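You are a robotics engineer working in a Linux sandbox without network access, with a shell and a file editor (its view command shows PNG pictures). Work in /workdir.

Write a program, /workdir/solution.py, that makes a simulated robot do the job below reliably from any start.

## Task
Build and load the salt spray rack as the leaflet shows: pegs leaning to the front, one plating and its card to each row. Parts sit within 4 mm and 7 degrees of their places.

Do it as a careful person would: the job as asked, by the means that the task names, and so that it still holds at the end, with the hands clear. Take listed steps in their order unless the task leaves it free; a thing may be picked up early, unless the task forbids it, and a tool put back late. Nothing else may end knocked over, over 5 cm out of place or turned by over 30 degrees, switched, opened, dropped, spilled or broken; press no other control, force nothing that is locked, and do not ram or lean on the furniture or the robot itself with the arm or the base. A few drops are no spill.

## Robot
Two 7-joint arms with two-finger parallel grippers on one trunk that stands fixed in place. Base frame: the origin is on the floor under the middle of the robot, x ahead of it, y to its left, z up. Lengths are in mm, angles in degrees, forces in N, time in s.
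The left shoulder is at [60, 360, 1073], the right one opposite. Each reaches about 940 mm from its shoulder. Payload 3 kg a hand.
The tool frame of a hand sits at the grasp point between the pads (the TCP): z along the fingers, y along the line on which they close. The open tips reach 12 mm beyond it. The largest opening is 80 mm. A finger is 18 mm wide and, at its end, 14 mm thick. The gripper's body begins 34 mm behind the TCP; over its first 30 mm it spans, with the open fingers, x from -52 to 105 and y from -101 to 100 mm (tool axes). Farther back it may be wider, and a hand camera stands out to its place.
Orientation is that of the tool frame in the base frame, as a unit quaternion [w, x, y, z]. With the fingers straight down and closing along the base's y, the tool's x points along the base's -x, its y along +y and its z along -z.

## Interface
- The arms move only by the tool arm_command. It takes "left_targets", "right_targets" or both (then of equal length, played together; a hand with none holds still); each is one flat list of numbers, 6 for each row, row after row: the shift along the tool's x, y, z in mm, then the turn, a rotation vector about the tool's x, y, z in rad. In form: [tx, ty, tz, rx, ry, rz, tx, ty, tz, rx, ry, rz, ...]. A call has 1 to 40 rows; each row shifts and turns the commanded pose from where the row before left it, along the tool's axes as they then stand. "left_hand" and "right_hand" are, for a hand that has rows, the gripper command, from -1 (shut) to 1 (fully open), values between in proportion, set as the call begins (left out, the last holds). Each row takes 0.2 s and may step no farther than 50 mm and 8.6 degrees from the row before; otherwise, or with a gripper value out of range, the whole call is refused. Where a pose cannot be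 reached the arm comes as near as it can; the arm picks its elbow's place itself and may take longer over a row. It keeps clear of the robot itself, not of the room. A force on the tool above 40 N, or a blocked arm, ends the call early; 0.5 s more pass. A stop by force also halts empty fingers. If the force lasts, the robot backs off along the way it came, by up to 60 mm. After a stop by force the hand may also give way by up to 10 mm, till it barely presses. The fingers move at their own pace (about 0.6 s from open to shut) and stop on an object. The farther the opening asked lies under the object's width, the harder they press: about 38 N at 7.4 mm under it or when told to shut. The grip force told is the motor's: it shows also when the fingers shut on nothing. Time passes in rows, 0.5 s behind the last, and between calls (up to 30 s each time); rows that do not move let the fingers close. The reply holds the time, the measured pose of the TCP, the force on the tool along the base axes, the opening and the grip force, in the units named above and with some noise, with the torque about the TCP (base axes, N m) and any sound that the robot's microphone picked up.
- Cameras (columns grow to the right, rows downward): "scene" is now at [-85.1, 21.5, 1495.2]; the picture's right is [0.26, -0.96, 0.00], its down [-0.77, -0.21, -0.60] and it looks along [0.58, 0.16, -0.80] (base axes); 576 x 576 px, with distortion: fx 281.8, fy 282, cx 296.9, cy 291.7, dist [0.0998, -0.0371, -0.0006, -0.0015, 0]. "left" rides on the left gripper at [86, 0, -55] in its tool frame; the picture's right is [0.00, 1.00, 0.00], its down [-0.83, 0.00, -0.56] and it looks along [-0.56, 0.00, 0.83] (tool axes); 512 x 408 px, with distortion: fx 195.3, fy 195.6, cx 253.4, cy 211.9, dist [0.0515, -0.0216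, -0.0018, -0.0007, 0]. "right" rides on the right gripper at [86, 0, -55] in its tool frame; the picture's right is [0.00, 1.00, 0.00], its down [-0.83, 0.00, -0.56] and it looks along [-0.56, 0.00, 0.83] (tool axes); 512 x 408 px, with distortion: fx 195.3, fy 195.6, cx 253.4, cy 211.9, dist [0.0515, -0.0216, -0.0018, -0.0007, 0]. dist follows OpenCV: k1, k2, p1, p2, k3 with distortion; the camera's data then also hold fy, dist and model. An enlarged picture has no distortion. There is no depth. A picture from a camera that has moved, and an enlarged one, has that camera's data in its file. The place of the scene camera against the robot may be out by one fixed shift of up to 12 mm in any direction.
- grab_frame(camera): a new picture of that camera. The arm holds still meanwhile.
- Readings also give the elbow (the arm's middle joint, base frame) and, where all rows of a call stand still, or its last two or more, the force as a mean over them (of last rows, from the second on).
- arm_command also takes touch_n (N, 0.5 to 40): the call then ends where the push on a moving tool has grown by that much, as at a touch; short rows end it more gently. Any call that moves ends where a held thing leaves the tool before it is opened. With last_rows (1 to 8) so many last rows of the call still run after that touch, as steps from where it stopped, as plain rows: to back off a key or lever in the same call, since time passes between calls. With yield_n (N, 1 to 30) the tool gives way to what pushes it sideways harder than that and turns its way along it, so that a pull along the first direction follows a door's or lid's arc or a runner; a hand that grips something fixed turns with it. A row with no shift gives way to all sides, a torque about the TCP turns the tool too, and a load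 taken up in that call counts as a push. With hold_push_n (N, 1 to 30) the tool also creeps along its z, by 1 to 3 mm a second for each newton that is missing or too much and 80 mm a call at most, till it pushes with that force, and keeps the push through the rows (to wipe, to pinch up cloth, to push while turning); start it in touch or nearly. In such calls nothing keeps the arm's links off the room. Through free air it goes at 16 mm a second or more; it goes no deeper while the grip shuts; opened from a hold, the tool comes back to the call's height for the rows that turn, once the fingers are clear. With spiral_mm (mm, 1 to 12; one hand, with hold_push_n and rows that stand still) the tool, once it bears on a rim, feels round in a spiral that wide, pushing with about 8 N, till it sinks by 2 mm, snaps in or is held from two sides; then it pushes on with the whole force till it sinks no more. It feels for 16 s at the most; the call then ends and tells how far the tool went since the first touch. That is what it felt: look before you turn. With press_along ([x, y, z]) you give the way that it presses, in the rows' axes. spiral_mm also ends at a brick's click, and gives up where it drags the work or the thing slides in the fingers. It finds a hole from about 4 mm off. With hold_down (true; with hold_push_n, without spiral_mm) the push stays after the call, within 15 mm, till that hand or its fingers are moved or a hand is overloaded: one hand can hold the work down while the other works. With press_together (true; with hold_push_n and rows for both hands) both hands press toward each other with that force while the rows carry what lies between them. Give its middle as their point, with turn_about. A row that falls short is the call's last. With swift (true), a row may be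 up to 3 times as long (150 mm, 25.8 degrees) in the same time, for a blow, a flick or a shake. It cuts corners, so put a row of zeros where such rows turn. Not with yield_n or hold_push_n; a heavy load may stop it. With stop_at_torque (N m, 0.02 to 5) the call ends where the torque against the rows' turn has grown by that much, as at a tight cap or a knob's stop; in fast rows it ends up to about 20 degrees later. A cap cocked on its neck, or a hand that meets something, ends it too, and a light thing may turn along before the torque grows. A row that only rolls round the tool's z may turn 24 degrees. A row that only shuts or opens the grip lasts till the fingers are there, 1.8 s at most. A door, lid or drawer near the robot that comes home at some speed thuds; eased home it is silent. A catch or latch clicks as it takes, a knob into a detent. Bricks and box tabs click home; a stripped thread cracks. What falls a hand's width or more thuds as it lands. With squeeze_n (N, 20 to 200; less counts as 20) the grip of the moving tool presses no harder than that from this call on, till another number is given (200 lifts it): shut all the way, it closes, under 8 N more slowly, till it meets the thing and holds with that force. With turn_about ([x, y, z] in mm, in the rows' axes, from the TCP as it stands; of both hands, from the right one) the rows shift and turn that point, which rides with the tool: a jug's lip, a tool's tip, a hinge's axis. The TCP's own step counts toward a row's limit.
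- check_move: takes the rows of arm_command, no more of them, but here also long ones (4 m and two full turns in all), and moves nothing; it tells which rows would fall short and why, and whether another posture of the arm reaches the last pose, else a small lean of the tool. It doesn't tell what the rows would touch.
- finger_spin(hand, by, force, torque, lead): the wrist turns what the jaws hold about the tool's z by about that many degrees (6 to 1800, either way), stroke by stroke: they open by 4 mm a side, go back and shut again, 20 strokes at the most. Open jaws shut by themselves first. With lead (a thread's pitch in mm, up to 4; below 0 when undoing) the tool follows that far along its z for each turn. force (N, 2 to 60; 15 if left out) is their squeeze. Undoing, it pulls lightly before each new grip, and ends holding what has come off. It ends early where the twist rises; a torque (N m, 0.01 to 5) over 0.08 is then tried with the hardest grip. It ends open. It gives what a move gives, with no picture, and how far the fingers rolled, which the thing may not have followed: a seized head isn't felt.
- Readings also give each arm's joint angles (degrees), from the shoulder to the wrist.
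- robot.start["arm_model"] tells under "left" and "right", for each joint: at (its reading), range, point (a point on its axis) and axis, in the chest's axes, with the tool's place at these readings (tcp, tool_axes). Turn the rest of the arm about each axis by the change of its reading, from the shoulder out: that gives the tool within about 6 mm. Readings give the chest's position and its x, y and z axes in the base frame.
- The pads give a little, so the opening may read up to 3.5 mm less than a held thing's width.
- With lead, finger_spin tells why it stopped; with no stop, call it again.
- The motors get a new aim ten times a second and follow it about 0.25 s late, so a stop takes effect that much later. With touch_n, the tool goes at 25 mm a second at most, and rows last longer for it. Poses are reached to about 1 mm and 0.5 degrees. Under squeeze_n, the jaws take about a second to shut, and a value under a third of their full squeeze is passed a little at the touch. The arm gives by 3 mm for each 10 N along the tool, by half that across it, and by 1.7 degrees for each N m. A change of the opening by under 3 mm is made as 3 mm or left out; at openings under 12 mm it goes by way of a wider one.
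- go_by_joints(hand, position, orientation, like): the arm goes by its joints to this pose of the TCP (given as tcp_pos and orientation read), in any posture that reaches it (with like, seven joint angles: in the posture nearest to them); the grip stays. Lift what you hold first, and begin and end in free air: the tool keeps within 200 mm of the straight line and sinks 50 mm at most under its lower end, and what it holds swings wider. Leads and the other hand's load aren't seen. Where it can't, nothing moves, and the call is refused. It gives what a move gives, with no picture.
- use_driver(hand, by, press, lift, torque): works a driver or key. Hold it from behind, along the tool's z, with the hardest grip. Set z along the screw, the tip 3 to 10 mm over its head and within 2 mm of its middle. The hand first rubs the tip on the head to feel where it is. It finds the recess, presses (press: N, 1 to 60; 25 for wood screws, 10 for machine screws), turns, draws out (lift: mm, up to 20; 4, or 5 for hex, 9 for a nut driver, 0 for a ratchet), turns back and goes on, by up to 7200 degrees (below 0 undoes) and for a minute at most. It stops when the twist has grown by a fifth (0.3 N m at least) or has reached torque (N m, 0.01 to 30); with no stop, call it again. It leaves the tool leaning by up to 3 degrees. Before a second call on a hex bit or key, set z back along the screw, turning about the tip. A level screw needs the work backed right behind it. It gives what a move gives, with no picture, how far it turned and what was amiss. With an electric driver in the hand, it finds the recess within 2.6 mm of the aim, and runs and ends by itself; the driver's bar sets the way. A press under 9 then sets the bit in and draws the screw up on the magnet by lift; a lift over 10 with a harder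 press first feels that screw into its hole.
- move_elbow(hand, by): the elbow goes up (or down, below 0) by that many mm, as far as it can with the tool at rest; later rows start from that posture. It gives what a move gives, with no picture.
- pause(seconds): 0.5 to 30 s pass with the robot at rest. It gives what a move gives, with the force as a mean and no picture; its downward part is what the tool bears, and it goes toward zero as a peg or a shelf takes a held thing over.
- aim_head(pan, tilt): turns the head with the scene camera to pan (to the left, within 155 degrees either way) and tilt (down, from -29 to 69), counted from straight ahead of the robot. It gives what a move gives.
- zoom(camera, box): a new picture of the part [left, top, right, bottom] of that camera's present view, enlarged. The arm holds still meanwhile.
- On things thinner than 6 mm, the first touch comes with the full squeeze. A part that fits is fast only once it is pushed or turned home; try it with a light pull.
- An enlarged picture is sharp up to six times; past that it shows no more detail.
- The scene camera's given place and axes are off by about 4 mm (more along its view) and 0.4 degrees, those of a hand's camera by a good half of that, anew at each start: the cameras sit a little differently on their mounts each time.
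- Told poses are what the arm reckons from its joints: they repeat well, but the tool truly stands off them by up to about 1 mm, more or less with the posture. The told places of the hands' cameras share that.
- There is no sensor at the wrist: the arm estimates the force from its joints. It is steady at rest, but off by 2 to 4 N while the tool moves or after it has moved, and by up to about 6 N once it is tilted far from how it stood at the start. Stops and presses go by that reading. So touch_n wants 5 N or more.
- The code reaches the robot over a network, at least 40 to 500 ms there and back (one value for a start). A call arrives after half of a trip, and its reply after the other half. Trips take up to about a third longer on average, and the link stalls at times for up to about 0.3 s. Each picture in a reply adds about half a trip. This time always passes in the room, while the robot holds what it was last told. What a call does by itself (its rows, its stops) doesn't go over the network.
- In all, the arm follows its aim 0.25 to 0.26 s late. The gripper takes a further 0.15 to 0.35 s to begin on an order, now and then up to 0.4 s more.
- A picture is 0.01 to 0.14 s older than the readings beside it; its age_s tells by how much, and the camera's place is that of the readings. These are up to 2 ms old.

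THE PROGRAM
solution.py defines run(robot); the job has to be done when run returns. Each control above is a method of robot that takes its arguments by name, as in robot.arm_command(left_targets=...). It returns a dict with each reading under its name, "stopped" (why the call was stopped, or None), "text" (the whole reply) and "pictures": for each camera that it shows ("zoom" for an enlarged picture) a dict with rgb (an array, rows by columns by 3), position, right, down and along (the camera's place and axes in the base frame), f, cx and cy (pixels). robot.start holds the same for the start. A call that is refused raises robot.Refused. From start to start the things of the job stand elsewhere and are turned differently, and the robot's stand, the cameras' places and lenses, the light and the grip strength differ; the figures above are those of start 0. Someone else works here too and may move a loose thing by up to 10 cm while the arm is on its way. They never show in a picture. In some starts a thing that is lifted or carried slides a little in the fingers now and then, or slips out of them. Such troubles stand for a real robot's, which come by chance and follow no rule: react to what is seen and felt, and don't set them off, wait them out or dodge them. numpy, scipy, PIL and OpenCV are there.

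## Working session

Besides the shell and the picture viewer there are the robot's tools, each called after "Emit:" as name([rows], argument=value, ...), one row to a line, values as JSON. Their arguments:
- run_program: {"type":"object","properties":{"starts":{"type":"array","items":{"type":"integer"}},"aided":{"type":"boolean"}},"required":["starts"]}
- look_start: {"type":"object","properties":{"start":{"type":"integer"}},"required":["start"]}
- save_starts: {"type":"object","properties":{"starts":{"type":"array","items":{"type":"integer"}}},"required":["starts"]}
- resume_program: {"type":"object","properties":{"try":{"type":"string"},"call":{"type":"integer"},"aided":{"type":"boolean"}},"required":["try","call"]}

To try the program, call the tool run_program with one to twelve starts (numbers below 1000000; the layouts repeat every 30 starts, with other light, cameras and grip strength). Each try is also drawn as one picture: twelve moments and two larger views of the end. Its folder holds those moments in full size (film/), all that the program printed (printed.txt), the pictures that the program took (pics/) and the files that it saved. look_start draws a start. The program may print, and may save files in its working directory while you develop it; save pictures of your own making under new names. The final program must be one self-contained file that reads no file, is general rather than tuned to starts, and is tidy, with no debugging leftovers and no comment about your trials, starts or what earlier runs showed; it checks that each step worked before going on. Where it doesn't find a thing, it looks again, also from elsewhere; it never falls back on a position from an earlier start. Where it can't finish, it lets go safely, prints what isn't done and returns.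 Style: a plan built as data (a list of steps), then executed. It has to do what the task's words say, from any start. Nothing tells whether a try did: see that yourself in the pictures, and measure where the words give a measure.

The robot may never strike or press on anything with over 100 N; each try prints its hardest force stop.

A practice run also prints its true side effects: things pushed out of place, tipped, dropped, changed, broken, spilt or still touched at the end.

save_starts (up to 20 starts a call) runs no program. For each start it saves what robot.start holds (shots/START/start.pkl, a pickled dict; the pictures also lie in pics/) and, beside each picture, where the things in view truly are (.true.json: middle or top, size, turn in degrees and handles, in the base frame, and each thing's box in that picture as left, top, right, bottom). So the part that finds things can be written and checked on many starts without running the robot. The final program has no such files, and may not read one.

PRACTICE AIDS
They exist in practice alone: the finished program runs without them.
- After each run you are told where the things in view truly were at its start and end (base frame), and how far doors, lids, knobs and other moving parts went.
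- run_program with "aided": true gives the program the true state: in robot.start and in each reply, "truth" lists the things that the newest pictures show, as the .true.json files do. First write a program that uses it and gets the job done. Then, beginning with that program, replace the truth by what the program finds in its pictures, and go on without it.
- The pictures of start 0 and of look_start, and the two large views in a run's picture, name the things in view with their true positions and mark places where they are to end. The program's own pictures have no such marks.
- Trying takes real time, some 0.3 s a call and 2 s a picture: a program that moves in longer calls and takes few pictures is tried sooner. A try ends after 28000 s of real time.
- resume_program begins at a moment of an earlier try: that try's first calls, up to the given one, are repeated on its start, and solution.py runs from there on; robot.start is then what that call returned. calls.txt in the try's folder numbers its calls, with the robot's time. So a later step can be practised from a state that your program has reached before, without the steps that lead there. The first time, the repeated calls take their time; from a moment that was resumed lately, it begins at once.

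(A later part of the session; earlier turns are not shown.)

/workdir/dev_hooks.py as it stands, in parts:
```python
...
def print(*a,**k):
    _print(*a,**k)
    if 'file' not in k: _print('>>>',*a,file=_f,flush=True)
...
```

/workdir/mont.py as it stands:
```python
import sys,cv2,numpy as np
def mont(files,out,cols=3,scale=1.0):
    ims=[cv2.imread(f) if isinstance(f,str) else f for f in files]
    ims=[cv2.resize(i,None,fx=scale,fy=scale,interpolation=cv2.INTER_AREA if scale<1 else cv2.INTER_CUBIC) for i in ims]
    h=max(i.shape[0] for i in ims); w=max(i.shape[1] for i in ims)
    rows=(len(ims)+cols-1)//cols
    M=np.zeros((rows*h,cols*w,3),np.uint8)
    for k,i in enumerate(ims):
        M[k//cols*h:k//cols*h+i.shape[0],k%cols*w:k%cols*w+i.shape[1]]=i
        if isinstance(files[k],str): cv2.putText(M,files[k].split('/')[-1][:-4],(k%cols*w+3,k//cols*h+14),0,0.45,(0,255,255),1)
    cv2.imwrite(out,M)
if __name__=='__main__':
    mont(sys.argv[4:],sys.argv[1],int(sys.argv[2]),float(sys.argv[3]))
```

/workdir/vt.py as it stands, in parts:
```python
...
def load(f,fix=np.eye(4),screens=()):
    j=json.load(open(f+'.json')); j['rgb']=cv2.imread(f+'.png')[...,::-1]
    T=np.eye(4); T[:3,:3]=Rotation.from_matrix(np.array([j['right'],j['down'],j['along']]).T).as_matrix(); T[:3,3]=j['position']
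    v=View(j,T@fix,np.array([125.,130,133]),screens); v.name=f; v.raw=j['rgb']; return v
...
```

```bash
cd /workdir && cat src/50_bench.py src/60_job.py dev_hooks.py build.sh
```

```text
# ---------------------------------------------------------------- what is where

@dataclass(eq=False)
class Part(Body):
    kind: Kind
    colour: str


def around(centre, radius):
    return tuple((c - radius, c + radius) for c in centre[:2])


def padded(bodies, margin):
    """Corners of boxes round the bodies, with a margin."""
    return np.vstack([apply(b.pose, box(*zip(b.solid.low - margin, b.solid.high + margin))) for b in bodies])


def level(move, about):
    """The part of a small move that keeps things flat on the bench, as it acts at a point."""
    x, y, _ = apply(move, about)
    return pose(x, y, 0, heading(move)) @ pose(*-about[:2])


class Bench:
    """The things on the bench as last seen, and the moves of the arms among them."""
    SURE, LIKELY = 0.68, 0.5

    def __init__(self, robot):
        self.arms = [Arm(robot, "left"), Arm(robot, "right")]
        self.scene = Camera(robot, "scene")
        self.scene_pose = camera_pose(self.scene.data)
        self.area = ((150, 900), (-550, 850))
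        self.fixtures = {"top": Body(Solid([box((100, 1500), (-1500, 1500), (-60, 0))], step=500), pose(z=BENCH))}
        self.rack, self.loose = {}, []

    def things(self, *but):
        return [b for b in [*self.fixtures.values(), *self.rack.values(), *self.loose] if b not in but]

    def room(self, bodies, limit, but=()):
        return min(body.clearance(thing, limit) for body in bodies for thing in self.things(*but))

    # -- moving

    def travel(self, arm, target, opening=None):
        """Takes the arm to the target by the simplest way that keeps clear of everything."""
        start = arm.pose
        wide = max(arm.opening, opening or 0)
        wanted = min(25, *(self.room(arm.bodies(T, wide), 25) - 1 for T in (start, target)))
        top = max(start[2, 3], target[2, 3])
        routes = [[target]] + [[pose(-back, 0, top + rise - T[2, 3]) @ T for T in (start, target)] + [target]
                               for rise, back in ((0, 0), (50, 0), (20, 70), (120, 0), (80, 140), (260, 30))]

        def cost(route):
            poses = arm.through(route)
            return max(arm.strain(T) for T in poses) / 4 + 3 * max(0, wanted - min(self.room(arm.bodies(T, wide), 25) for T in poses))
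        bearable = max(arm.strain(start), arm.strain(target)) / 4 + 1.5
        costs = []
        for route in routes:
            costs.append(cost(route))
            if costs[-1] <= bearable:
                break
        arm.go(routes[np.argmin(costs)], opening)

    def park(self, *arms):
        for arm in arms:
            if gap(arm.pose, arm.parking)[0] > 10:
                self.travel(arm, arm.parking)

    def call_on(self, arm):
        self.park(*(other for other in self.arms if other is not arm))

    def overlook(self, point, radius, arms):
        """Brings a hand's camera over the point and returns a view of that much around it."""
        def cost(arm, tool, slant):
            return arm.strain(tool) + slant / 8 + gap(arm.pose, tool)[1] / 90 + gap(arm.pose, tool)[0] / 400
        distance = 150 + 1.2 * radius
        options = []
        for arm, yaw, pitch, slant in itertools.product(arms, range(-180, 180, 45), (0, 15), (15, 30, 45)):
            turned = pose(yaw=yaw) @ DOWN @ pose(pitch=pitch)
            eye = point - distance * apply(pose(yaw=yaw, pitch=-slant), (0, 0, -1))
            tool = pose(*eye - apply(turned, arm.mount[:3, 3])) @ turned
            if slant + pitch <= 45:
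                options.append((cost(arm, tool, slant), arm, tool))
        for _, arm, tool in sorted(options, key=lambda o: o[0]):
            if self.room(arm.bodies(tool, Arm.OPEN), 40) >= 40:
                self.call_on(arm)
                self.travel(arm, tool, None if arm.part else Arm.OPEN)
                view = arm.look(box(*around(point, radius), (BENCH, BENCH + 60)))
                view.screens += arm.bodies(arm.pose)[1:]
                return view
        raise Setback("there is no room to look from above")

    # -- looking

    def scene_view(self, area, height=80):
        return self.scene.view(self.scene_pose, box(*area, (BENCH, BENCH + height)))

    def scene_views(self):
        """The bench in overlapping strips, with the arms out of the way."""
        self.park(*self.arms)
        depth, (right, left) = self.area
        return [self.scene_view((depth, (y, y + 560))) for y in np.linspace(right, left - 560, 4)]

    def find_base(self, view, area, lift=1.0):
        found = detect([view], BASE, "grey", [pose(z=BENCH)], area, 1, (-135, -45), lift=lift)
        return found[0][1] if found and found[0][0] > self.LIKELY else None

    def survey(self):
        """Calibrates the cameras and finds the bench, the base and what stands behind it."""
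        for arm in self.arms:
            self.back_away(arm)
            arm.go([arm.parking], PadEdges.opening)
        overview = self.scene_view(self.area, 300)
        base = self.find_base(overview, self.area, lift=6)
        if base is None:
            raise Setback("the base is not in sight")
        close = self.scene.view(self.scene_pose, padded([base], 30))
        base = base.moved(fit([base], [close], base.pose, (4, 4, 4, 0.3, 0.3, 0.5)).move)
        self.scene.white = overview.white = np.median(close.rgb[close.silhouette([base])], axis=0)
        seen = base.pose
        self.rack["base"] = base = Body(BASE, pose(*seen[:2, 3], BENCH, heading(seen)))
        self.correct_scene(base.pose @ inv(seen), overview)
        for arm in self.arms[::-1]:
            calibrated = arm.calibrate()
            view = self.overlook(base.centre, 150, [arm])
            arm.camera.white = view.white = np.median(view.rgb[view.silhouette([base]) & ~view.silhouette(view.screens)], axis=0)
            if not (calibrated or arm.calibrate()):
                raise Setback(f"the {arm.side} camera does not show the fingers")
        self.rack["base"] = self.find_base(view, around(base.centre, 130))
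        if self.rack["base"] is None:
            raise Setback("the base is not where the head camera showed it")
        self.rack["base"].pose = pose(*self.rack["base"].pose[:2, 3], BENCH, heading(self.rack["base"].pose))
        if gap(base.pose, self.rack["base"].pose)[0] < 30:
            self.correct_scene(self.rack["base"].pose @ inv(base.pose), overview)

    def back_away(self, arm):
        x, y, z = arm.pose[:3, 3]
        arm.go([pose(min(0, 470 - x), 0, max(0, 1110 - z)) @ arm.pose])

    def correct_scene(self, move, overview):
        """Shifts the head camera's pose, and finds the bench's edges, the wall and the leaflet with it."""
        self.scene_pose = overview.pose = move @ self.scene_pose
        overview.eye = overview.pose[:3, 3]
        xs, ys = np.arange(100, 1000, 3.0), np.arange(-600, 900, 3.0)
        green = overview.flatten(overview.likeness("bench"), xs, ys, BENCH) > 0.5
        self.area = tuple(axis[np.flatnonzero(counts > 0.2 * counts.max())[[0, -1]]] for axis, counts in ((xs, green.sum(1)), (ys, green.sum(0))))
        back = self.area[0][1]
        self.fixtures["wall"] = Body(Solid([box((5, 300), (-1500, 1500), (0, 2000))], step=500), pose(back))
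        behind = ((back - 130, back), around(self.rack["base"].centre, 250)[1])
        for quality, body in detect([overview], LEAFLET, "paper", [pose(z=BENCH)], behind, 1, (-105, -75)):
            if quality > self.LIKELY:
                self.fixtures["leaflet"] = body

    def missing(self, kind, colour):
        wanted = sum(step.kind is kind and step.colour == colour and step.name not in self.rack for step in PLAN)
        return wanted - sum(part.kind is kind and part.colour == colour for part in self.loose)

    def gather(self, views, kind, colour, area, least):
        """Adds the parts of one sort that the views show; returns the doubtful ones."""
        doubtful = []
        if self.missing(kind, colour) > 0:
            for quality, body in detect(views, kind.solid, colour, [kind.laid_out], area, self.missing(kind, colour),
                                        kind.yaws, self.things(self.fixtures["top"])):
                (self.loose if quality > least else doubtful).append(Part(body.solid, body.pose, kind, colour))
        return doubtful

    def take_stock(self):
        """Finds all parts that are not yet in the rack: with the head camera, then with the hands' cameras."""
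        views = self.scene_views()
        self.loose = []
        self.fixtures.pop("stand", None)
        for quality, body in detect(views, STAND, "wood", [pose(z=BENCH)], self.area, 1, (-180, 0)):
            if quality > self.LIKELY:
                self.fixtures["stand"] = body
        sorts = list(dict.fromkeys((step.kind, step.colour) for step in PLAN))
        doubtful = [part for sort in sorts for part in self.gather(views, *sort, self.area, self.SURE if sort[0] in (ENDS, BARS) else self.LIKELY)]
        depth, (right, left) = self.area
        spots = [part.centre for part in doubtful] + [np.array([np.mean(depth), y, BENCH]) for y in np.linspace(left - 200, right + 200, 4)]
        for spot in spots:
            if any(self.missing(*sort) > 0 for sort in sorts):
                view = self.overlook(spot, 220, self.arms)
                for sort in sorts:
                    self.gather([view], *sort, around(spot, 220), self.SURE)


# ---------------------------------------------------------------- the job

class Job:
    APPROACH, HOVER = 65.0, 8.0
    ATTEMPTS = 6

    def __init__(self, robot):
        self.bench = Bench(robot)

    def goal(self, step):
        return self.bench.rack[step.guides[0]].pose @ step.seat

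    @staticmethod
    def open_to(grasp, gaps=3.5):
        return grasp.width + 2 * gaps

    def choose(self, step):
        """The part, arm, grasp and turn at the seat that leave the most room and reach."""
        bench, goal = self.bench, self.goal(step)
        options = []
        for part in [p for p in bench.loose if p.kind is step.kind and p.colour == step.colour]:
            for arm, grasp, symmetry in itertools.product(bench.arms, step.kind.grasps, step.kind.symmetries):
                take, put = part.pose @ grasp.pose, goal @ symmetry @ grasp.pose
                cost = grasp.cost + arm.strain(take) + arm.strain(put) + gap(take, put)[0] / 150 + gap(arm.pose, take)[0] / 300 \
                    + abs(arm.spin_and_tilt(take)[0] - arm.spin_and_tilt(put)[0]) / 90 + abs(arm.spin_and_tilt(arm.pose)[0] - arm.spin_and_tilt(take)[0]) / 180
                options.append((cost, part, arm, grasp, symmetry, take, put))

        known = {}

        def cramp(tool, width, part=None):
            key = tool.round(2).tobytes()
            if key not in known:
                hand = [Body(hand_solid(round(width + 7)), tool)]
                room = min(bench.room(hand, 12, but=[part, bench.fixtures["top"]]), 4 * bench.fixtures["top"].clearance(hand[0], 3) + 4)
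                if part:
                    room = min(room, 4 * part.clearance(hand[0], 3))
                known[key] = ((12 - room) / 4) ** 2 + 10 * max(0, 1 - room)
            return known[key]
        ranked = []
        for cost, part, arm, grasp, symmetry, take, put in sorted(options, key=lambda o: o[0]):
            if len(ranked) >= 8 and cost > ranked[7][0]:
                break
            ranked.append((cost + cramp(take, grasp.width, part) + cramp(put, grasp.width), part, arm, grasp, symmetry, take, put))
            ranked.sort(key=lambda o: o[0])
        for cost, part, arm, grasp, symmetry, take, put in ranked[:8]:
            bench.call_on(arm)
            above, staged = pose(z=self.APPROACH) @ take, pose(z=self.APPROACH) @ put
            if cost < 80 and arm.can_reach([above, take, above, staged, put]):
                return part, arm, grasp, symmetry
        raise Setback("no grasp has room and reach")

    def sight(self, arm, part, shift, turn):
        """Looks at a part that lies loose and corrects its pose; tells whether it is there."""
        others = self.bench.things(part)
        view = arm.look(padded([part], 2 * shift + 4))
        result = settle(part, [view], shift, turn, others, lift=min(1.5, shift / 2))
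        seen = part.moved(result.move)
        if result.support < 0.5:
            return False
        part.pose = seen.pose
        return True

    def take(self, arm, part, grasp):
        bench = self.bench
        size = np.linalg.norm(part.solid.high - part.solid.low)
        bench.travel(arm, pose(z=self.APPROACH) @ part.pose @ grasp.pose, self.open_to(grasp))
        if not self.sight(arm, part, 3.0, 300 / size):
            raise Setback("the part is not where it was seen")
        tool = part.pose @ grasp.pose
        if arm.feel([pose(z=self.APPROACH - 15) @ tool, tool]):
            raise Setback("the hand touched something on its way down")
        if not self.sight(arm, part, 1.0, 60 / size):
            raise Setback("the part is not between the fingers")
        offset = untwist(inv(part.pose @ grasp.pose) @ arm.pose)
        if np.abs(offset[:3]).max() > 1.5:
            arm.feel([part.pose @ grasp.pose])
            offset = untwist(inv(part.pose @ grasp.pose) @ arm.pose)
        arm.grip(grasp.width - grasp.pinch)
        if not -2.5 < arm.opening - grasp.width < 1.2:
            raise Setback("the fingers did not close on the part")
        bench.loose.remove(part)
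        arm.part, arm.grasp, arm.hold = part, grasp, inv(grasp.pose @ twist(offset * [1, 0, 1, 0, 1, 0]))
        arm.go([pose(z=self.APPROACH) @ arm.pose])

    def aim(self, arm, step, symmetry, shift):
        """Looks at the held part and at its seat together; returns the seat as the hand's camera shows it."""
        bench = self.bench
        guides = [bench.rack[name] for name in step.guides]
        goal = self.goal(step) @ symmetry
        target = Body(step.kind.solid, goal)
        view = arm.look(np.r_[padded([arm.held], 6), padded([target], 45)])
        result = fit([arm.held], [view], arm.pose, (2.5, 0.2, 2.5, 0.3, 3.0, 0.3), bench.things())
        if result.support < 0.45:
            raise Setback("the part does not lie in the fingers as it did")
        arm.hold = inv(arm.pose) @ result.move @ arm.held.pose
        result = fit(guides, [view], pose(*goal[:3, 3]), (shift, shift, 1.0, 0.2, 0.2, shift / 3), [*bench.things(*guides), arm.held])
        if result.support < 0.4:
            raise Setback("the rack is not where it was seen")
        for body in bench.rack.values():
            body.pose = level(result.move, goal[:3, 3]) @ body.pose
        return result.move @ goal

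    def insert(self, arm, step, symmetry):
        bench, hover = self.bench, step.kind.depth + self.HOVER

        def over(seat, height):
            return seat @ pose(z=height) @ inv(arm.hold)
        bench.travel(arm, over(self.goal(step) @ symmetry, hover + 45))
        seat = self.aim(arm, step, symmetry, 2.0)
        if arm.feel([over(seat, hover + 30), over(seat, hover)]):
            raise Setback("the part touched something over its seat")
        for _ in range(3):
            seat = self.aim(arm, step, symmetry, 0.8)
            arm.feel([over(seat, hover - 4), over(seat, -1.0)], step=2.5, force=12)
            if (inv(seat) @ arm.held.pose)[2, 3] < 2.0:
                break
            arm.feel([over(seat, hover)], force=25)
        else:
            raise Setback("the part does not go home")
        part, part.pose = arm.part, seat
        arm.part = None
        arm.grip(self.open_to(arm.grasp, 3.0))
        bench.rack[step.name] = part
        arm.go([pose(*seat[:3, 2] * 50) @ arm.pose])

    def inspect(self, arm, step):
        """How far the part of that step is from its place, in mm and degrees, by a fresh look."""
        bench, part = self.bench, self.bench.rack[step.name]
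        guides = [bench.rack[name] for name in step.guides]
        view = arm.look(padded([part], 40))
        rack = fit(guides, [view], pose(*part.centre), (1, 1, 1, 0.2, 0.2, 0.3), bench.things(*guides))
        size = np.linalg.norm(part.solid.high - part.solid.low)
        seen = part.moved(rack.move)
        own = fit([seen], [view], pose(*seen.centre), (1.2, 1.2, 1.2, *[80 / size] * 3), bench.things(part))
        if min(rack.support, own.support) < 0.4:
            return np.inf, np.inf
        part.pose = inv(rack.move) @ own.move @ seen.pose
        places = [Body(part.solid, self.goal(step) @ symmetry) for symmetry in step.kind.symmetries]
        return min((round(np.linalg.norm(p.centre - part.centre), 3), gap(p.pose, part.pose)[1]) for p in places)

    def carry_out(self, step):
        part, arm, grasp, symmetry = self.choose(step)
        self.take(arm, part, grasp)
        self.insert(arm, step, symmetry)
        off, turned = self.inspect(arm, step)
        print(f"{step.name}: {off:.1f} mm and {turned:.1f} degrees from its place")

    def run(self):
        self.bench.survey()
        self.bench.take_stock()
        for step in PLAN:
            self.carry_out(step)
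        self.bench.park(*self.bench.arms)


def run(robot):
    Job(robot).run()


# ======== dev hooks
import time as _t, inspect as _i, json as _j, traceback as _tb
np.set_printoptions(precision=1, suppress=True, linewidth=200)
_T0=_t.time(); _N=[0]; _LOG=[]
def _e(T): return np.r_[T[:3,3],Rotation.from_matrix(T[:3,:3]).as_euler('ZYX',degrees=True)]
def _u(T): v=untwist(T); return np.r_[v[:3],np.degrees(v[3:])]
_NAMES={id(BASE):'base',id(END):'end',id(BAR):'bar',id(NUT):'nut',id(CARD):'card',id(STAND):'stand',id(LEAFLET):'leaflet'}
_f=open('log.txt','w')
def _p(*a): print(*a,file=_f,flush=True)
_print=print
def print(*a,**k):
    _print(*a,**k)
    if 'file' not in k: _print('>>>',*a,file=_f,flush=True)
_fit=fit
def fit(bodies,views,frame,spread,screens=()):
    r=_fit(bodies,views,frame,spread,screens)
    st=[s.function for s in _i.stack(0)[1:4]]
    if 'detect' in st: return r
    _N[0]+=1; v=views[-1]
    _p(f'  fit#{_N[0]}',st[1] if st[0]=='settle' else st[0],_NAMES.get(id(bodies[0].solid),'pads'),_u(inv(frame)@r.move@frame),f'sup {r.support:.2f} f {v.focal:.0f}')
    im=np.ascontiguousarray(np.clip(v.rgb[...,::-1]*1.2,0,255).astype(np.uint8))
    try:
        for q in v.pixels(Edges(v,[b.moved(r.move) for b in bodies],screens).points): cv2.circle(im,tuple(np.round(q*16).astype(int)),12,(0,0,255),-1,cv2.LINE_AA,4)
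    except Exception: pass
    cv2.imwrite(f'f{_N[0]:03d}.jpg',im,[cv2.IMWRITE_JPEG_QUALITY,80])
    return r
_detect=detect
def detect(views,solid,colour,*a,**k):
    t=_t.time(); r=_detect(views,solid,colour,*a,**k)
    _p('  detect',_NAMES.get(id(solid)),colour,len(views),[f'{q:.2f}{_e(b.pose)}' for q,b in r],f'{_t.time()-t:.1f}s'); return r
_follow=Arm.follow
def follow(self,poses,opening=None,**o):
    try: return _follow(self,poses,opening,**o)
    finally:
        r=self.reading; s=self.side; st=[x.function for x in _i.stack(0)[1:4]]
        _p(f"{r['time']:.0f}s",s[0],'/'.join(st[::-1]),len(poses),self.pose[:3,3],'err',_u(inv(poses[-1])@self.pose),'w',r[s+'_width'],r[s+'_gripper_force'],'F',r[s+'_contact_force'],'q',np.round(r[s+'_joint angles']).astype(int).tolist(),(r['stopped'] or '')[:110],*[f'{k}={r[k]}' for k in r if 'sound' in k or 'hear' in k])
Arm.follow=follow
_can=Arm.can_reach
def can(self,stations):
    reply=self.robot.check_move(**self.rows(self.pose,self.through(stations,step=300,turn=45)))
    ok=not any("would fall short" in key for key in reply)
    if not ok: _p('  check_move',self.side,reply['text'][:300].replace('\n',' '))
    return ok
Arm.can_reach=can
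_run=run
def run(robot):
    try: _run(robot)
    except Exception: _p(_tb.format_exc()); _print(_tb.format_exc()[-300:])
    _print('real %.0f s'%(_t.time()-_T0))
#!/bin/bash
cd /workdir
if [ "$1" = final ]; then cat src/*.py > solution.py; else cat src/*.py dev_hooks.py > solution.py; fi
python3 -m py_compile solution.py && wc -l solution.py
```

```bash
cd /workdir && ls runs/011_start0 | head -60 && tail -30 runs/011_start0/log.txt | cut -c1-330 && tail -8 runs/011_start0/calls.txt | cut -c1-400
```

```text
calls.txt
f001.jpg
f002.jpg
f003.jpg
f004.jpg
f005.jpg
f006.jpg
f007.jpg
f008.jpg
f009.jpg
f010.jpg
f011.jpg
f012.jpg
f013.jpg
f014.jpg
f015.jpg
f016.jpg
f017.jpg
f018.jpg
f019.jpg
f020.jpg
f021.jpg
film
film.png
log.txt
pics
printed.txt
solution.py
150s l carry_out/take/feel 14 [481.8 436.7 765.7] err [ 0.2 -1.  -0.2 -0.2 -0.3  0.3] w 31.0 0.1 F [0.9, 0.6, 0.8] q [-9, 22, -1, 148, 2, 10, -4] 
  fit#21 sight bar [-0.  -0.4 -0.4  0.  -0.2 -0.1] sup 0.93 f 184
152s l carry_out/take/grip 1 [481.7 436.8 765.6] err [ 0.1  0.1  0.1  0.1  0.  -0. ] w 23.5 33.0 F [1.0, 0.9, 1.1] q [-9, 22, -1, 148, 2, 10, -4] 
154s l carry_out/take/go 3 [481.8 436.7 831. ] err [-0.1 -0.1 -0.4 -0.1 -0.   0. ] w 15.0 0.1 F [-0.4, 0.0, -0.3] q [-8, 9, -2, 151, 1, 20, -3] stopped in row 3 (left hand): the held thing left the tool; the commanded pose is now the measured one
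Traceback (most recent call last):
  File "solution.py", line 1090, in run
    try: _run(robot)
         ~~~~^^^^^^^
  File "solution.py", line 1041, in run
    Job(robot).run()
    ~~~~~~~~~~~~~~^^
  File "solution.py", line 1036, in run
    self.carry_out(step)
    ~~~~~~~~~~~~~~^^^^^^
  File "solution.py", line 1027, in carry_out
    self.take(arm, part, grasp)
    ~~~~~~~~~^^^^^^^^^^^^^^^^^^
  File "solution.py", line 967, in take
    arm.go([pose(z=self.APPROACH) @ arm.pose])
    ~~~~~~^^^^^^^^^^^^^^^^^^^^^^^^^^^^^^^^^^^^
  File "solution.py", line 673, in go
    if self.follow([*self.through(stations), stations[-1]], opening):
       ~~~~~~~~~~~^^^^^^^^^^^^^^^^^^^^^^^^^^^^^^^^^^^^^^^^^^^^^^^^^^
  File "solution.py", line 1076, in follow
    try: return _follow(self,poses,opening,**o)
                ~~~~~~~^^^^^^^^^^^^^^^^^^^^^^^^
  File "solution.py", line 664, in follow
    raise Setback("the part slipped out of the fingers")
<run_path>.Setback: the part slipped out of the fingers

58 141.5 s arm_command
59 141.8 s check_move
60 145.7 s arm_command
61 145.9 s zoom
62 150.5 s arm_command
63 150.7 s zoom
64 152.2 s arm_command
65 153.6 s arm_command
```

```bash
cd /workdir && cat runs/011_start0/log.txt | cut -c1-260 | head -120
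```

```text
2s l survey/back_away/go 6 [ 470.4  216.1 1109.8] err [-0.4 -0.2  0.2 -0.1 -0.1  0. ] w 80.0 0.0 F [-0.1, -0.8, -0.9] q [12, -21, 7, 135, 3, 66, 17] 
5s l run/survey/go 14 [ 330.   700.4 1129.4] err [-0.3  0.3  0.6 -0.1  0.1 -0.2] w 24.2 0.1 F [-0.6, 0.4, -0.6] q [-18, -25, -29, 133, -13, 70, 0] 
7s r survey/back_away/go 5 [ 469.9 -381.8 1110.3] err [ 0.1 -0.2 -0.3  0.  -0.1  0. ] w 80.0 0.2 F [1.8, -0.6, -0.3] q [-3, -26, 0, 139, 0, 66, -3] 
10s r run/survey/go 10 [ 329.9 -700.4 1129.7] err [-0.2 -0.4  0.3 -0.   0.  -0. ] w 23.8 0.0 F [-0.2, 0.7, -1.1] q [-26, -24, -22, 133, -10, 70, -4] 
  detect base grey 1 ['0.85[446.3 169.2 746.  -86.6  -0.   -0.1]'] 0.6s
  fit#1 survey base [ 1.   0.2 -2.2 -0.2  0.   0.4] sup 0.83 f 1405
  detect leaflet paper 1 ['0.88[574.  149.7 751.3 -89.   -0.   -0.2]'] 0.5s
13s r survey/calibrate/grip 1 [ 329.8 -700.5 1129.8] err [ 0.  -0.1 -0.1  0.1 -0.  -0.1] w 23.8 0.0 F [-0.2, 0.9, -1.5] q [-26, -24, -22, 133, -10, 70, -4] 
  fit#2 calibrate pads [-2.1  1.5 -1.  -0.  -0.  -0. ] sup 0.95 f 618
19s r overlook/travel/go 24 [ 448.5  166.5 1027.1] err [-1.3 -0.4 -0.  -0.1 -0.1  0.3] w 79.8 0.1 F [0.3, -0.3, 0.3] q [20, 25, 39, 97, -18, 64, 65] 
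20s l survey/calibrate/grip 1 [ 330.1  700.1 1129.5] err [ 0.1 -0.3 -0.1  0.1  0.   0. ] w 24.2 0.1 F [-0.1, 0.7, -0.3] q [-18, -25, -29, 133, -13, 70, 0] 
  fit#3 calibrate pads [ 0.8 -1.9 -1.1  0.  -0.  -0.1] sup 0.99 f 617
26s r park/travel/go 24 [ 334.3 -700.4 1133.5] err [-3.6  2.5 -3.5  0.4  0.1 -0.4] w 79.8 0.0 F [0.4, -0.3, -2.0] q [-26, -23, -22, 132, -9, 70, -4] 
27s r park/travel/go 2 [ 330.  -699.3 1130.6] err [ 0.4  0.5 -0.6  0.1 -0.3 -0. ] w 79.8 0.0 F [0.9, -0.8, -0.4] q [-27, -24, -22, 133, -9, 70, -3] 
31s l overlook/travel/go 16 [ 430.6  154.8 1005.8] err [ 2.   0.8  0.6 -0.2 -0.1  0.3] w 79.5 0.1 F [-0.5, 0.9, 0.7] q [10, -14, 14, 143, 20, 58, 56] 
  detect base grey 1 ['0.90[447.  163.9 750.3 -86.1   0.1   0.1]'] 0.3s
  detect leaflet paper 1 ['0.88[574.4 145.8 751.3 -88.9  -0.1  -0.2]'] 0.5s
36s l park/travel/go 16 [ 328.7  700.7 1128.2] err [ 0.5  1.4  1.8  0.1  0.3 -0.2] w 79.5 0.1 F [0.4, 0.3, -0.2] q [-18, -25, -30, 133, -13, 71, 0] 
  detect stand wood 4 ['0.80[ 586.1 -170.2  749.8  -72.2    0.     0.1]'] 0.4s
  detect end white 4 ['0.92[317.4  69.4 749.9   6.2  -0.2  -0. ]', '0.88[307.4 243.9 749.9   5.   -0.2   0.1]'] 17.9s
  detect bar white 4 ['0.87[472.1 438.5 750.    8.6   0.    0. ]', '0.82[406.8 356.7 749.9   1.2   0.1   0. ]', '0.55[ 399.1 -207.8  749.9   -4.     0.    -0. ]'] 2.6s
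  detect nut black 4 ['0.81[ 475.3 -183.4  752.9   32.9   -0.1    0. ]', '0.79[ 379.6 -127.5  752.9   31.7   -0.1   -0. ]', '0.78[483.2 -87.9 752.9  32.2  -0.   -0. ]', '0.75[ 329.7 -123.4  752.9   30.3   -0.1    0. ]'] 0.8s
  detect nut gold 4 ['0.80[ 375.7 -175.5  752.9   29.1   -0.1    0. ]', '0.76[ 425.4 -179.5  753.1   30.9   -0.1    0. ]', '0.73[ 429.6 -132.1  752.9   24.2   -0.     0. ]', '0.72[ 479.4 -135.8  753.1   31.8   -0.     0. ]'] 0.8s
  detect nut silver 4 ['0.77[ 326.1 -171.9  753.    30.8   -0.     0. ]', '0.71[433.7 -84.  753.   32.3   0.   -0. ]', '0.71[384.7 -80.1 753.   27.7  -0.    0. ]', '0.70[330.5 -74.9 752.6  30.1  -0.    0. ]'] 0.9s
  detect card green 4 ['0.64[ 585.2 -169.6  754.9  -74.     0.     0. ]'] 0.3s
  detect card red 4 ['0.67[ 570.8 -122.2  754.7  -73.9   -0.     0. ]'] 0.3s
  detect card blue 4 ['0.62[ 601.  -217.4  754.8  -73.1   -0.     0. ]'] 0.6s
66s r overlook/travel/go 15 [ 372.  -182.1 1097.3] err [ 0.3  0.3 -2.7  0.   0.  -0. ] w 79.8 0.1 F [1.2, -0.8, -1.7] q [-4, -34, 23, 144, 26, 78, 51] 
  detect bar white 1 ['0.56[ 394.7 -210.3  749.9   -4.9   -0.     0.1]'] 1.9s
72s r park/travel/go 15 [ 328.  -700.5 1127.3] err [ 1.2 -1.7  2.7 -0.4  0.3  0.1] w 79.8 0.0 F [1.5, -0.5, -1.7] q [-26, -24, -22, 133, -9, 70, -4] 
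74s l overlook/travel/go 6 [ 456.3  591.2 1095.8] err [-0.2 -0.  -0.  -0.1 -0.   0.1] w 79.5 0.1 F [-0.4, 1.0, -0.7] q [-11, -17, -18, 133, -6, 64, 20] 
  detect bar white 1 ['0.82[373.4 522.4 750.4  -0.1  -0.   -0.1]'] 2.0s
81s l take/travel/go 19 [316.7  83.9 868.3] err [-0.5  1.1 -0.4 -0.3  0.   0.1] w 25.5 0.0 F [-0.2, 0.9, -0.2] q [44, -4, 3, 161, 0, 23, -36] 
  fit#4 sight end [-1.3 -2.3  0.5 -0.1  0.2 -0.1] sup 0.95 f 343
85s l carry_out/take/feel 15 [313.3  82.3 804.7] err [ 0.4 -1.  -1.3 -0.  -0.1 -0. ] w 25.5 0.1 F [0.6, 1.0, 1.7] q [45, 9, 2, 160, -2, 11, -35] 
  fit#5 sight end [-0.5 -0.1  0.1  0.1  0.1  0.1] sup 1.00 f 280
87s l carry_out/take/grip 1 [313.3  82.4 804.6] err [ 0.1  0.   0.1  0.  -0.  -0. ] w 18.0 34.2 F [0.9, 0.1, 1.4] q [44, 9, 3, 160, -1, 11, -35] 
88s l carry_out/take/go 3 [313.8  82.5 869. ] err [ 0.   0.5  0.6  0.  -0.  -0. ] w 18.0 34.3 F [0.6, -0.3, -2.5] q [44, -4, 4, 161, 1, 24, -37] 
92s l insert/travel/go 14 [469.3  60.4 878.9] err [-0.3 -0.2  0.3  0.   0.  -0.3] w 18.0 34.3 F [-0.2, -0.2, -3.1] q [37, 12, -1, 136, 0, 32, -140] 
  fit#6 aim end [-0.1 -0.1  0.  -0.1  0.1 -0.1] sup 0.94 f 184
  fit#7 aim base [-1.9 -1.   0.4  0.   0.1 -0. ] sup 0.87 f 184
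95s l carry_out/insert/feel 10 [467.9  58.9 834.6] err [-0.   0.2  0.  -0.2 -0.2  0. ] w 18.0 34.5 F [1.3, -1.1, -1.0] q [36, 18, 0, 136, 1, 27, -141] 
  fit#8 aim end [ 0.  -0.  -0.1  0.1 -0.1 -0. ] sup 0.98 f 184
  fit#9 aim base [-0.1 -0.2  0.5  0.  -0.  -0. ] sup 0.92 f 184
98s l carry_out/insert/feel 9 [468.   58.4 814.6] err [ 0.3  0.4 -0.9  0.   0.   0.3] w 18.0 34.7 F [-0.8, 0.8, 1.7] q [36, 21, 0, 135, 0, 24, -140] 
100s l carry_out/insert/grip 1 [468.1  58.4 813.9] err [ 0.1  0.   0.7 -0.   0.   0. ] w 24.0 0.0 F [0.2, 0.4, 0.6] q [37, 21, 0, 135, 0, 24, -140] 
101s l carry_out/insert/go 3 [467.8  59.2 863.8] err [-0.2 -0.8  0.1 -0.   0.1 -0.1] w 24.0 0.1 F [1.1, 0.0, 0.3] q [36, 14, 0, 136, 0, 30, -140] 
  fit#10 inspect base [0.2 0.1 0.6 0.1 0.  0.1] sup 0.79 f 184
  fit#11 inspect end [-0.  -0.  -0.7 -0.   0.2 -0.2] sup 0.91 f 184
>>> right end: 0.2 mm and 0.3 degrees from its place
108s l park/travel/go 31 [ 331.5  698.6 1132.5] err [-0.2 -2.  -2.5 -0.1 -0.   0.1] w 24.0 0.2 F [0.4, -0.2, -1.4] q [-30, -24, -19, 132, -8, 70, -5] 
115s r take/travel/go 26 [307.1 257.8 864.7] err [ 1.  -1.   3.2 -0.2  0.1  0.1] w 25.2 0.0 F [-0.1, -3.1, -1.1] q [44, 39, 28, 99, -23, 48, -13] 
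  fit#12 sight end [-1.6 -1.6  0.6  0.   0.1 -0.2] sup 0.96 f 268
119s r carry_out/take/feel 14 [305.5 257.6 804. ] err [-0.3 -1.1 -0.5  0.3  0.  -0.1] w 25.2 0.0 F [0.6, -0.9, -0.9] q [46, 45, 25, 99, -26, 42, -11] 
  fit#13 sight end [ 0.5  0.1 -0.1  0.1  0.   0. ] sup 0.97 f 184
121s r carry_out/take/grip 1 [305.2 257.8 804.2] err [-0.2  0.3 -0.2 -0.  -0.   0. ] w 18.0 35.7 F [0.6, -0.3, -0.7] q [46, 45, 25, 99, -26, 42, -11] 
122s r carry_out/take/go 3 [305.1 257.9 868.9] err [-0.1  0.1  0.3 -0.  -0.   0. ] w 18.0 35.4 F [0.1, -0.7, -3.7] q [44, 38, 28, 100, -23, 48, -12] 
126s r insert/travel/go 14 [453.9 267.7 878.7] err [-0.6 -0.8 -0.1  0.1  0.1 -0.3] w 18.0 35.7 F [-0.5, -0.1, -3.1] q [51, 48, 9, 76, -8, 57, 58] 
  fit#14 aim end [ 0.1 -0.1  0.  -0.1 -0.3  0. ] sup 0.96 f 184
  fit#15 aim base [ 1.5 -0.4 -0.1  0.  -0.1  0. ] sup 0.91 f 184
129s r carry_out/insert/feel 10 [454.7 268.5 833.1] err [ 0.   0.4  0.4  0.1 -0.1  0.3] w 18.0 36.0 F [2.0, 1.0, -1.0] q [52, 52, 9, 76, -8, 54, 58] 
  fit#16 aim end [ 0.  -0.1 -0.  -0.1 -0.1  0. ] sup 0.96 f 184
  fit#17 aim base [-0.1  0.2 -0.1  0.   0.  -0.1] sup 0.97 f 184
132s r carry_out/insert/feel 9 [454.5 268.2 814.6] err [ 0.3 -0.1 -2.1  0.1 -0.2  0.2] w 18.0 35.2 F [-0.2, -3.2, 2.1] q [52, 54, 8, 75, -8, 52, 58] 
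133s r carry_out/insert/grip 1 [454.5 268.1 814.5] err [ 0.  -0.1  0.1  0.  -0.1  0. ] w 24.0 0.0 F [-1.0, -2.1, -0.4] q [52, 54, 8, 75, -8, 52, 58] 
135s r carry_out/insert/go 3 [454.5 267.4 863. ] err [ 0.  -0.7  1.5 -0.5  0.6 -0.1] w 24.0 0.1 F [2.2, -0.3, 0.3] q [51, 49, 9, 76, -7, 56, 58] 
  fit#18 inspect base [ 0.2 -0.2 -0.   0.  -0.   0. ] sup 0.93 f 184
  fit#19 inspect end [-0.3 -0.   0.3  0.  -0.1 -0.1] sup 0.96 f 184
>>> left end: 0.4 mm and 0.2 degrees from its place
142s r park/travel/go 27 [ 331.4 -699.2 1132.3] err [-0.6  1.5 -2.3 -0.  -0.4 -0.4] w 24.0 0.0 F [0.1, -0.6, -1.3] q [-1, -32, -43, 132, -22, 73, 7] 
146s l take/travel/go 12 [481.5 441.3 828.6] err [ 0.3  1.4  0.4  0.   0.2 -0.1] w 31.0 0.1 F [0.1, 1.3, -0.6] q [-8, 10, -2, 150, 1, 20, -3] 
  fit#20 sight bar [-0.2 -2.2  1.5 -0.1 -0.  -0.1] sup 0.87 f 237
150s l carry_out/take/feel 14 [481.8 436.7 765.7] err [ 0.2 -1.  -0.2 -0.2 -0.3  0.3] w 31.0 0.1 F [0.9, 0.6, 0.8] q [-9, 22, -1, 148, 2, 10, -4] 
  fit#21 sight bar [-0.  -0.4 -0.4  0.  -0.2 -0.1] sup 0.93 f 184
152s l carry_out/take/grip 1 [481.7 436.8 765.6] err [ 0.1  0.1  0.1  0.1  0.  -0. ] w 23.5 33.0 F [1.0, 0.9, 1.1] q [-9, 22, -1, 148, 2, 10, -4] 
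154s l carry_out/take/go 3 [481.8 436.7 831. ] err [-0.1 -0.1 -0.4 -0.1 -0.   0. ] w 15.0 0.1 F [-0.4, 0.0, -0.3] q [-8, 9, -2, 151, 1, 20, -3] stopped in row 3 (left hand): the held thing left the tool; the commanded pose is now the measured one
Traceback (most recent call last):
  File "solution.py", line 1090, in run
    try: _run(robot)
         ~~~~^^^^^^^
  File "solution.py", line 1041, in run
    Job(robot).run()
    ~~~~~~~~~~~~~~^^
  File "solution.py", line 1036, in run
    self.carry_out(step)
    ~~~~~~~~~~~~~~^^^^^^
  File "solution.py", line 1027, in carry_out
    self.take(arm, part, grasp)
    ~~~~~~~~~^^^^^^^^^^^^^^^^^^
  File "solution.py", line 967, in take
    arm.go([pose(z=self.APPROACH) @ arm.pose])
    ~~~~~~^^^^^^^^^^^^^^^^^^^^^^^^^^^^^^^^^^^^
  File "solution.py", line 673, in go
    if self.follow([*self.through(stations), stations[-1]], opening):
       ~~~~~~~~~~~^^^^^^^^^^^^^^^^^^^^^^^^^^^^^^^^^^^^^^^^^^^^^^^^^^
  File "solution.py", line 1076, in follow
    try: return _follow(self,poses,opening,**o)
                ~~~~~~~^^^^^^^^^^^^^^^^^^^^^^^^
  File "solution.py", line 664, in follow
    raise Setback("the part slipped out of the fingers")
<run_path>.Setback: the part slipped out of the fingers
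```

View /workdir/runs/011_start0/film.png

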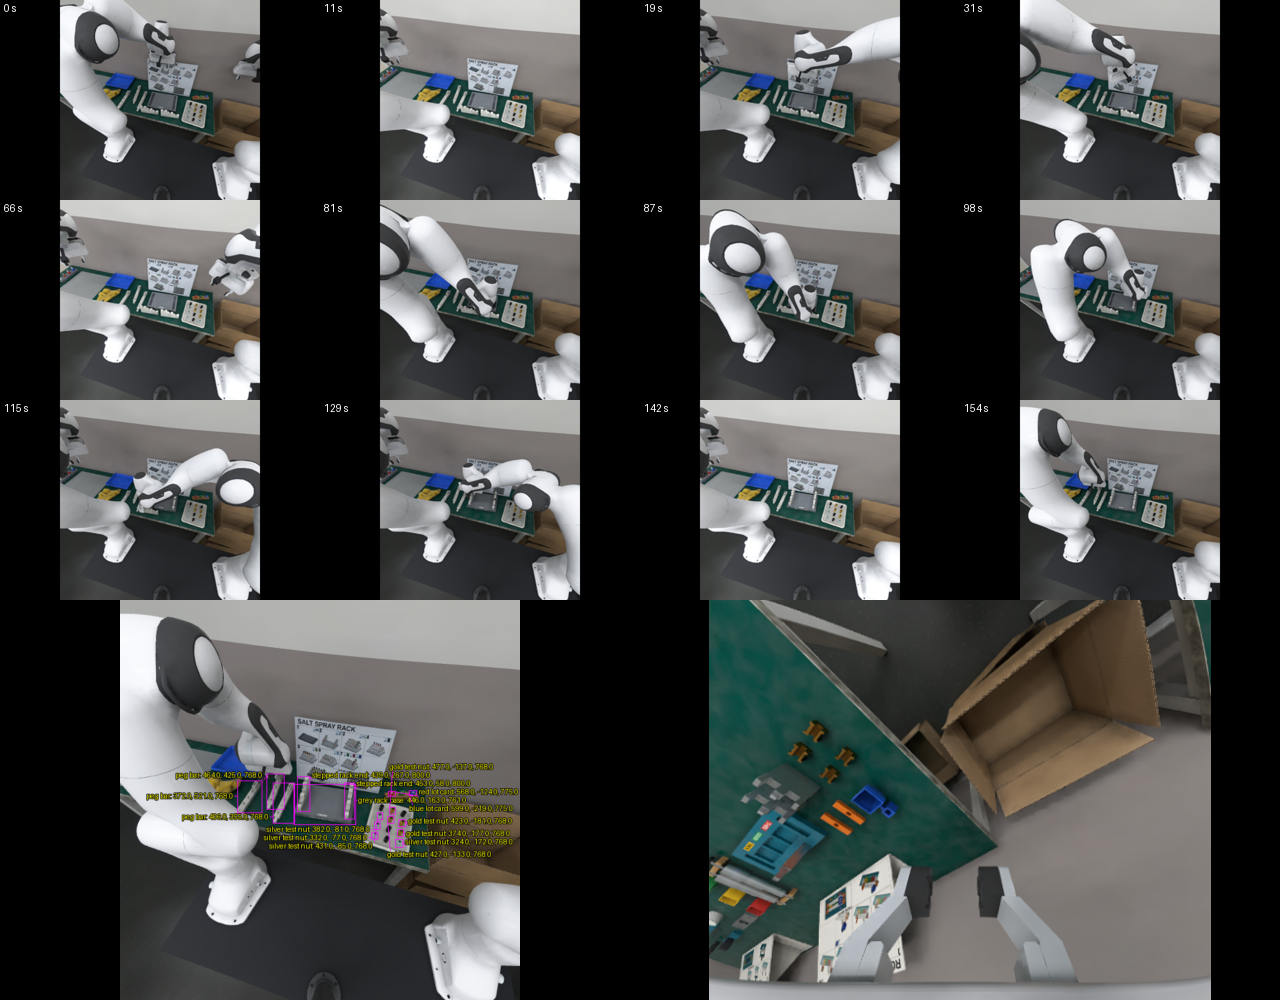

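```bash
cd /workdir && python3 mont.py /tmp/m.png 2 1.0 runs/011_start0/f020.jpg runs/011_start0/f021.jpg runs/011_start0/f016.jpg runs/011_start0/f017.jpg
```

```text
(no output)
```

View /tmp/m.png

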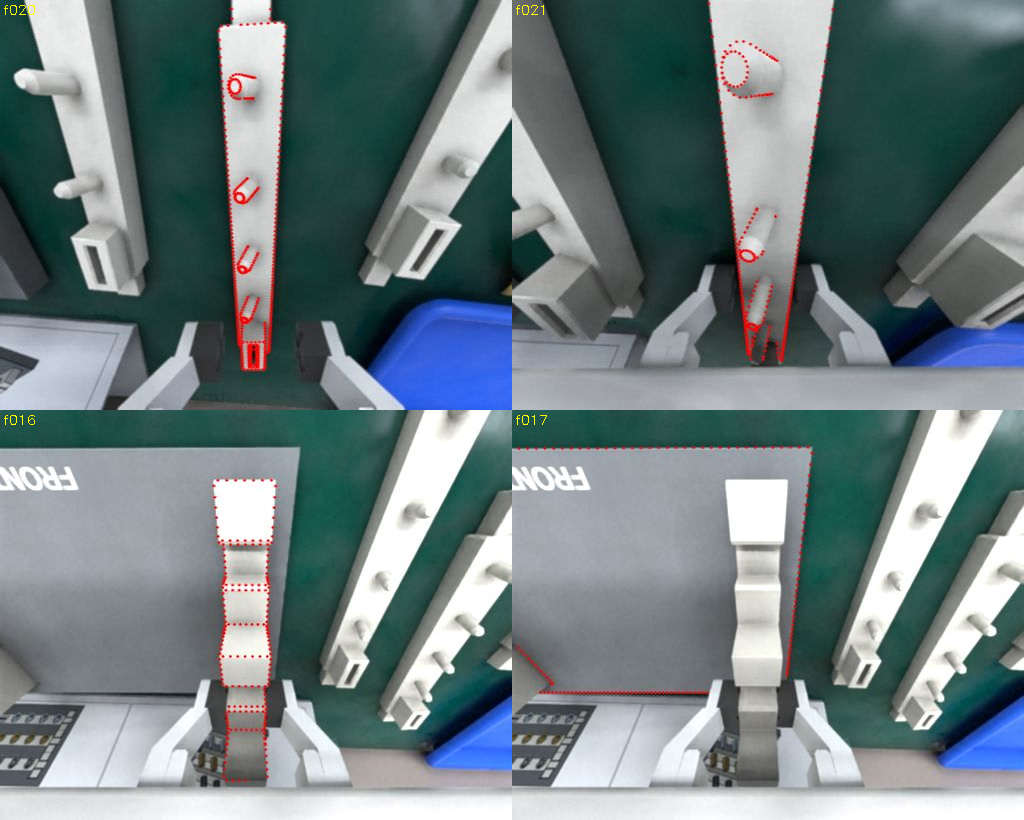

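```bash
cd /workdir && cat runs/011_start0/printed.txt | tail -20; ls runs/011_start0/film runs/011_start0/pics | head -120 | tr '\n' ' '; python3 - <<'E'
import json
for s in (0,):
    import glob
    f=glob.glob(f'shots/{s}/pics/*scene*.true.json')[0]
    for t in json.load(open(f))[:20] if isinstance(json.load(open(f)),list) else json.load(open(f)).items(): print(t)
E
```

```text
right end: 0.2 mm and 0.3 degrees from its place
left end: 0.4 mm and 0.2 degrees from its place
^^^^^
  File "solution.py", line 1076, in follow
    try: return _follow(self,poses,opening,**o)
                ~~~~~~~^^^^^^^^^^^^^^^^^^^^^^^^
  File "solution.py", line 664, in follow
    raise Setback("the part slipped out of the fingers")
<run_path>.Setback: the part slipped out of the fingers

real 176 s
runs/011_start0/film: 00_0s.png 01_11s.png 02_19s.png 03_31s.png 04_66s.png 05_81s.png 06_87s.png 07_98s.png 08_115s.png 09_129s.png 10_142s.png 11_154s.png  runs/011_start0/pics: 000_left.json 000_left.png 000_right.json 000_right.png 000_scene.json 000_scene.png 006_zoom.json 006_zoom.png 007_zoom.json 007_zoom.png 010_zoom.json 010_zoom.png 013_zoom.json 013_zoom.png 015_zoom.json 015_zoom.png 021_zoom.json 021_zoom.png 024_zoom.json 024_zoom.png 025_zoom.json 025_zoom.png 026_zoom.json 026_zoom.png 027_zoom.json 027_zoom.png 030_zoom.json 030_zoom.png 034_zoom.json 034_zoom.png 038_zoom.json 038_zoom.png 040_zoom.json 040_zoom.png 045_zoom.json 045_zoom.png 048_zoom.json 048_zoom.png 053_zoom.json 053_zoom.png 059_zoom.json 059_zoom.png 061_zoom.json 061_zoom.png 066_zoom.json 066_zoom.png 069_zoom.json 069_zoom.png 073_zoom.json 073_zoom.png 078_zoom.json 078_zoom.png 081_zoom.json 081_zoom.png ('time_s', 0.0)
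('things', [{'name': 'grey rack base', 'centre': [446.0, 163.0, 761.0], 'size': [260.0, 180.0, 22.0], 'yaw': -86.0, 'tilt': 0, 'foot_top_z': [750.0, 772.0], 'box': [250, 264, 339, 323]}, {'name': 'stepped rack end', 'centre': [306.0, 242.0, 790.0], 'size': [18.0, 150.0, 80.0], 'yaw': 5.0, 'tilt': 0, 'foot_top_z': [750.0, 830.0], 'box': [230, 303, 284, 330]}, {'name': 'stepped rack end', 'centre': [316.0, 68.0, 790.0], 'size': [18.0, 150.0, 80.0], 'yaw': 6.0, 'tilt': 0, 'foot_top_z': [750.0, 830.0], 'box': [290, 315, 343, 341]}, {'name': 'peg bar', 'centre': [406.0, 355.0, 768.0], 'size': [236.0, 24.0, 36.0], 'yaw': 1.0, 'tilt': 0, 'foot_top_z': [750.0, 786.0], 'box': [220, 263, 252, 321]}, {'name': 'silver test nut', 'centre': [382.0, -81.0, 768.0], 'size': [20.0, 17.0, 30.0], 'yaw': -95.0, 'tilt': 0, 'foot_top_z': [753.0, 783.0], 'box': [366, 319, 374, 330]}, {'name': 'silver test nut', 'centre': [332.0, -77.0, 768.0], 'size': [20.0, 17.0, 30.0], 'yaw': -95.0, 'tilt': 0, 'foot_top_z': [753.0, 783.0], 'box': [362, 334, 371, 344]}, {'name': 'silver test nut', 'centre': [324.0, -172.0, 768.0], 'size': [20.0, 17.0, 30.0], 'yaw': -95.0, 'tilt': 0, 'foot_top_z': [753.0, 783.0], 'box': [396, 344, 407, 356]}, {'name': 'silver test nut', 'centre': [431.0, -85.0, 768.0], 'size': [20.0, 17.0, 30.0], 'yaw': -95.0, 'tilt': 0, 'foot_top_z': [753.0, 783.0], 'box': [370, 307, 378, 316]}, {'name': 'blue lot card', 'centre': [599.0, -219.0, 775.0], 'size': [24.0, 4.0, 40.0], 'yaw': -72.0, 'tilt': 0, 'foot_top_z': [755.0, 795.0], 'box': [416, 274, 427, 281]}, {'name': 'peg bar', 'centre': [471.0, 436.0, 768.0], 'size': [236.0, 24.0, 36.0], 'yaw': 8.0, 'tilt': 0, 'foot_top_z': [750.0, 786.0], 'box': [209, 246, 234, 299]}, {'name': 'gold test nut', 'centre': [423.0, -181.0, 768.0], 'size':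 [20.0, 17.0, 30.0], 'yaw': -95.0, 'tilt': 0, 'foot_top_z': [753.0, 783.0], 'box': [401, 316, 411, 326]}, {'name': 'gold test nut', 'centre': [374.0, -177.0, 768.0], 'size': [20.0, 17.0, 30.0], 'yaw': -95.0, 'tilt': 0, 'foot_top_z': [753.0, 783.0], 'box': [399, 330, 408, 340]}, {'name': 'gold test nut', 'centre': [477.0, -137.0, 768.0], 'size': [20.0, 17.0, 30.0], 'yaw': -95.0, 'tilt': 0, 'foot_top_z': [753.0, 783.0], 'box': [388, 298, 397, 308]}, {'name': 'gold test nut', 'centre': [427.0, -133.0, 768.0], 'size': [20.0, 17.0, 30.0], 'yaw': -95.0, 'tilt': 0, 'foot_top_z': [753.0, 783.0], 'box': [385, 311, 394, 321]}, {'name': 'red lot card', 'centre': [568.0, -124.0, 775.0], 'size': [24.0, 4.0, 40.0], 'yaw': -72.0, 'tilt': 0, 'foot_top_z': [755.0, 795.0], 'box': [386, 275, 396, 282]}, {'name': 'peg bar', 'centre': [372.0, 521.0, 768.0], 'size': [236.0, 24.0, 36.0], 'yaw': 0.0, 'tilt': 0, 'foot_top_z': [750.0, 786.0], 'box': [164, 260, 205, 314]}])
```

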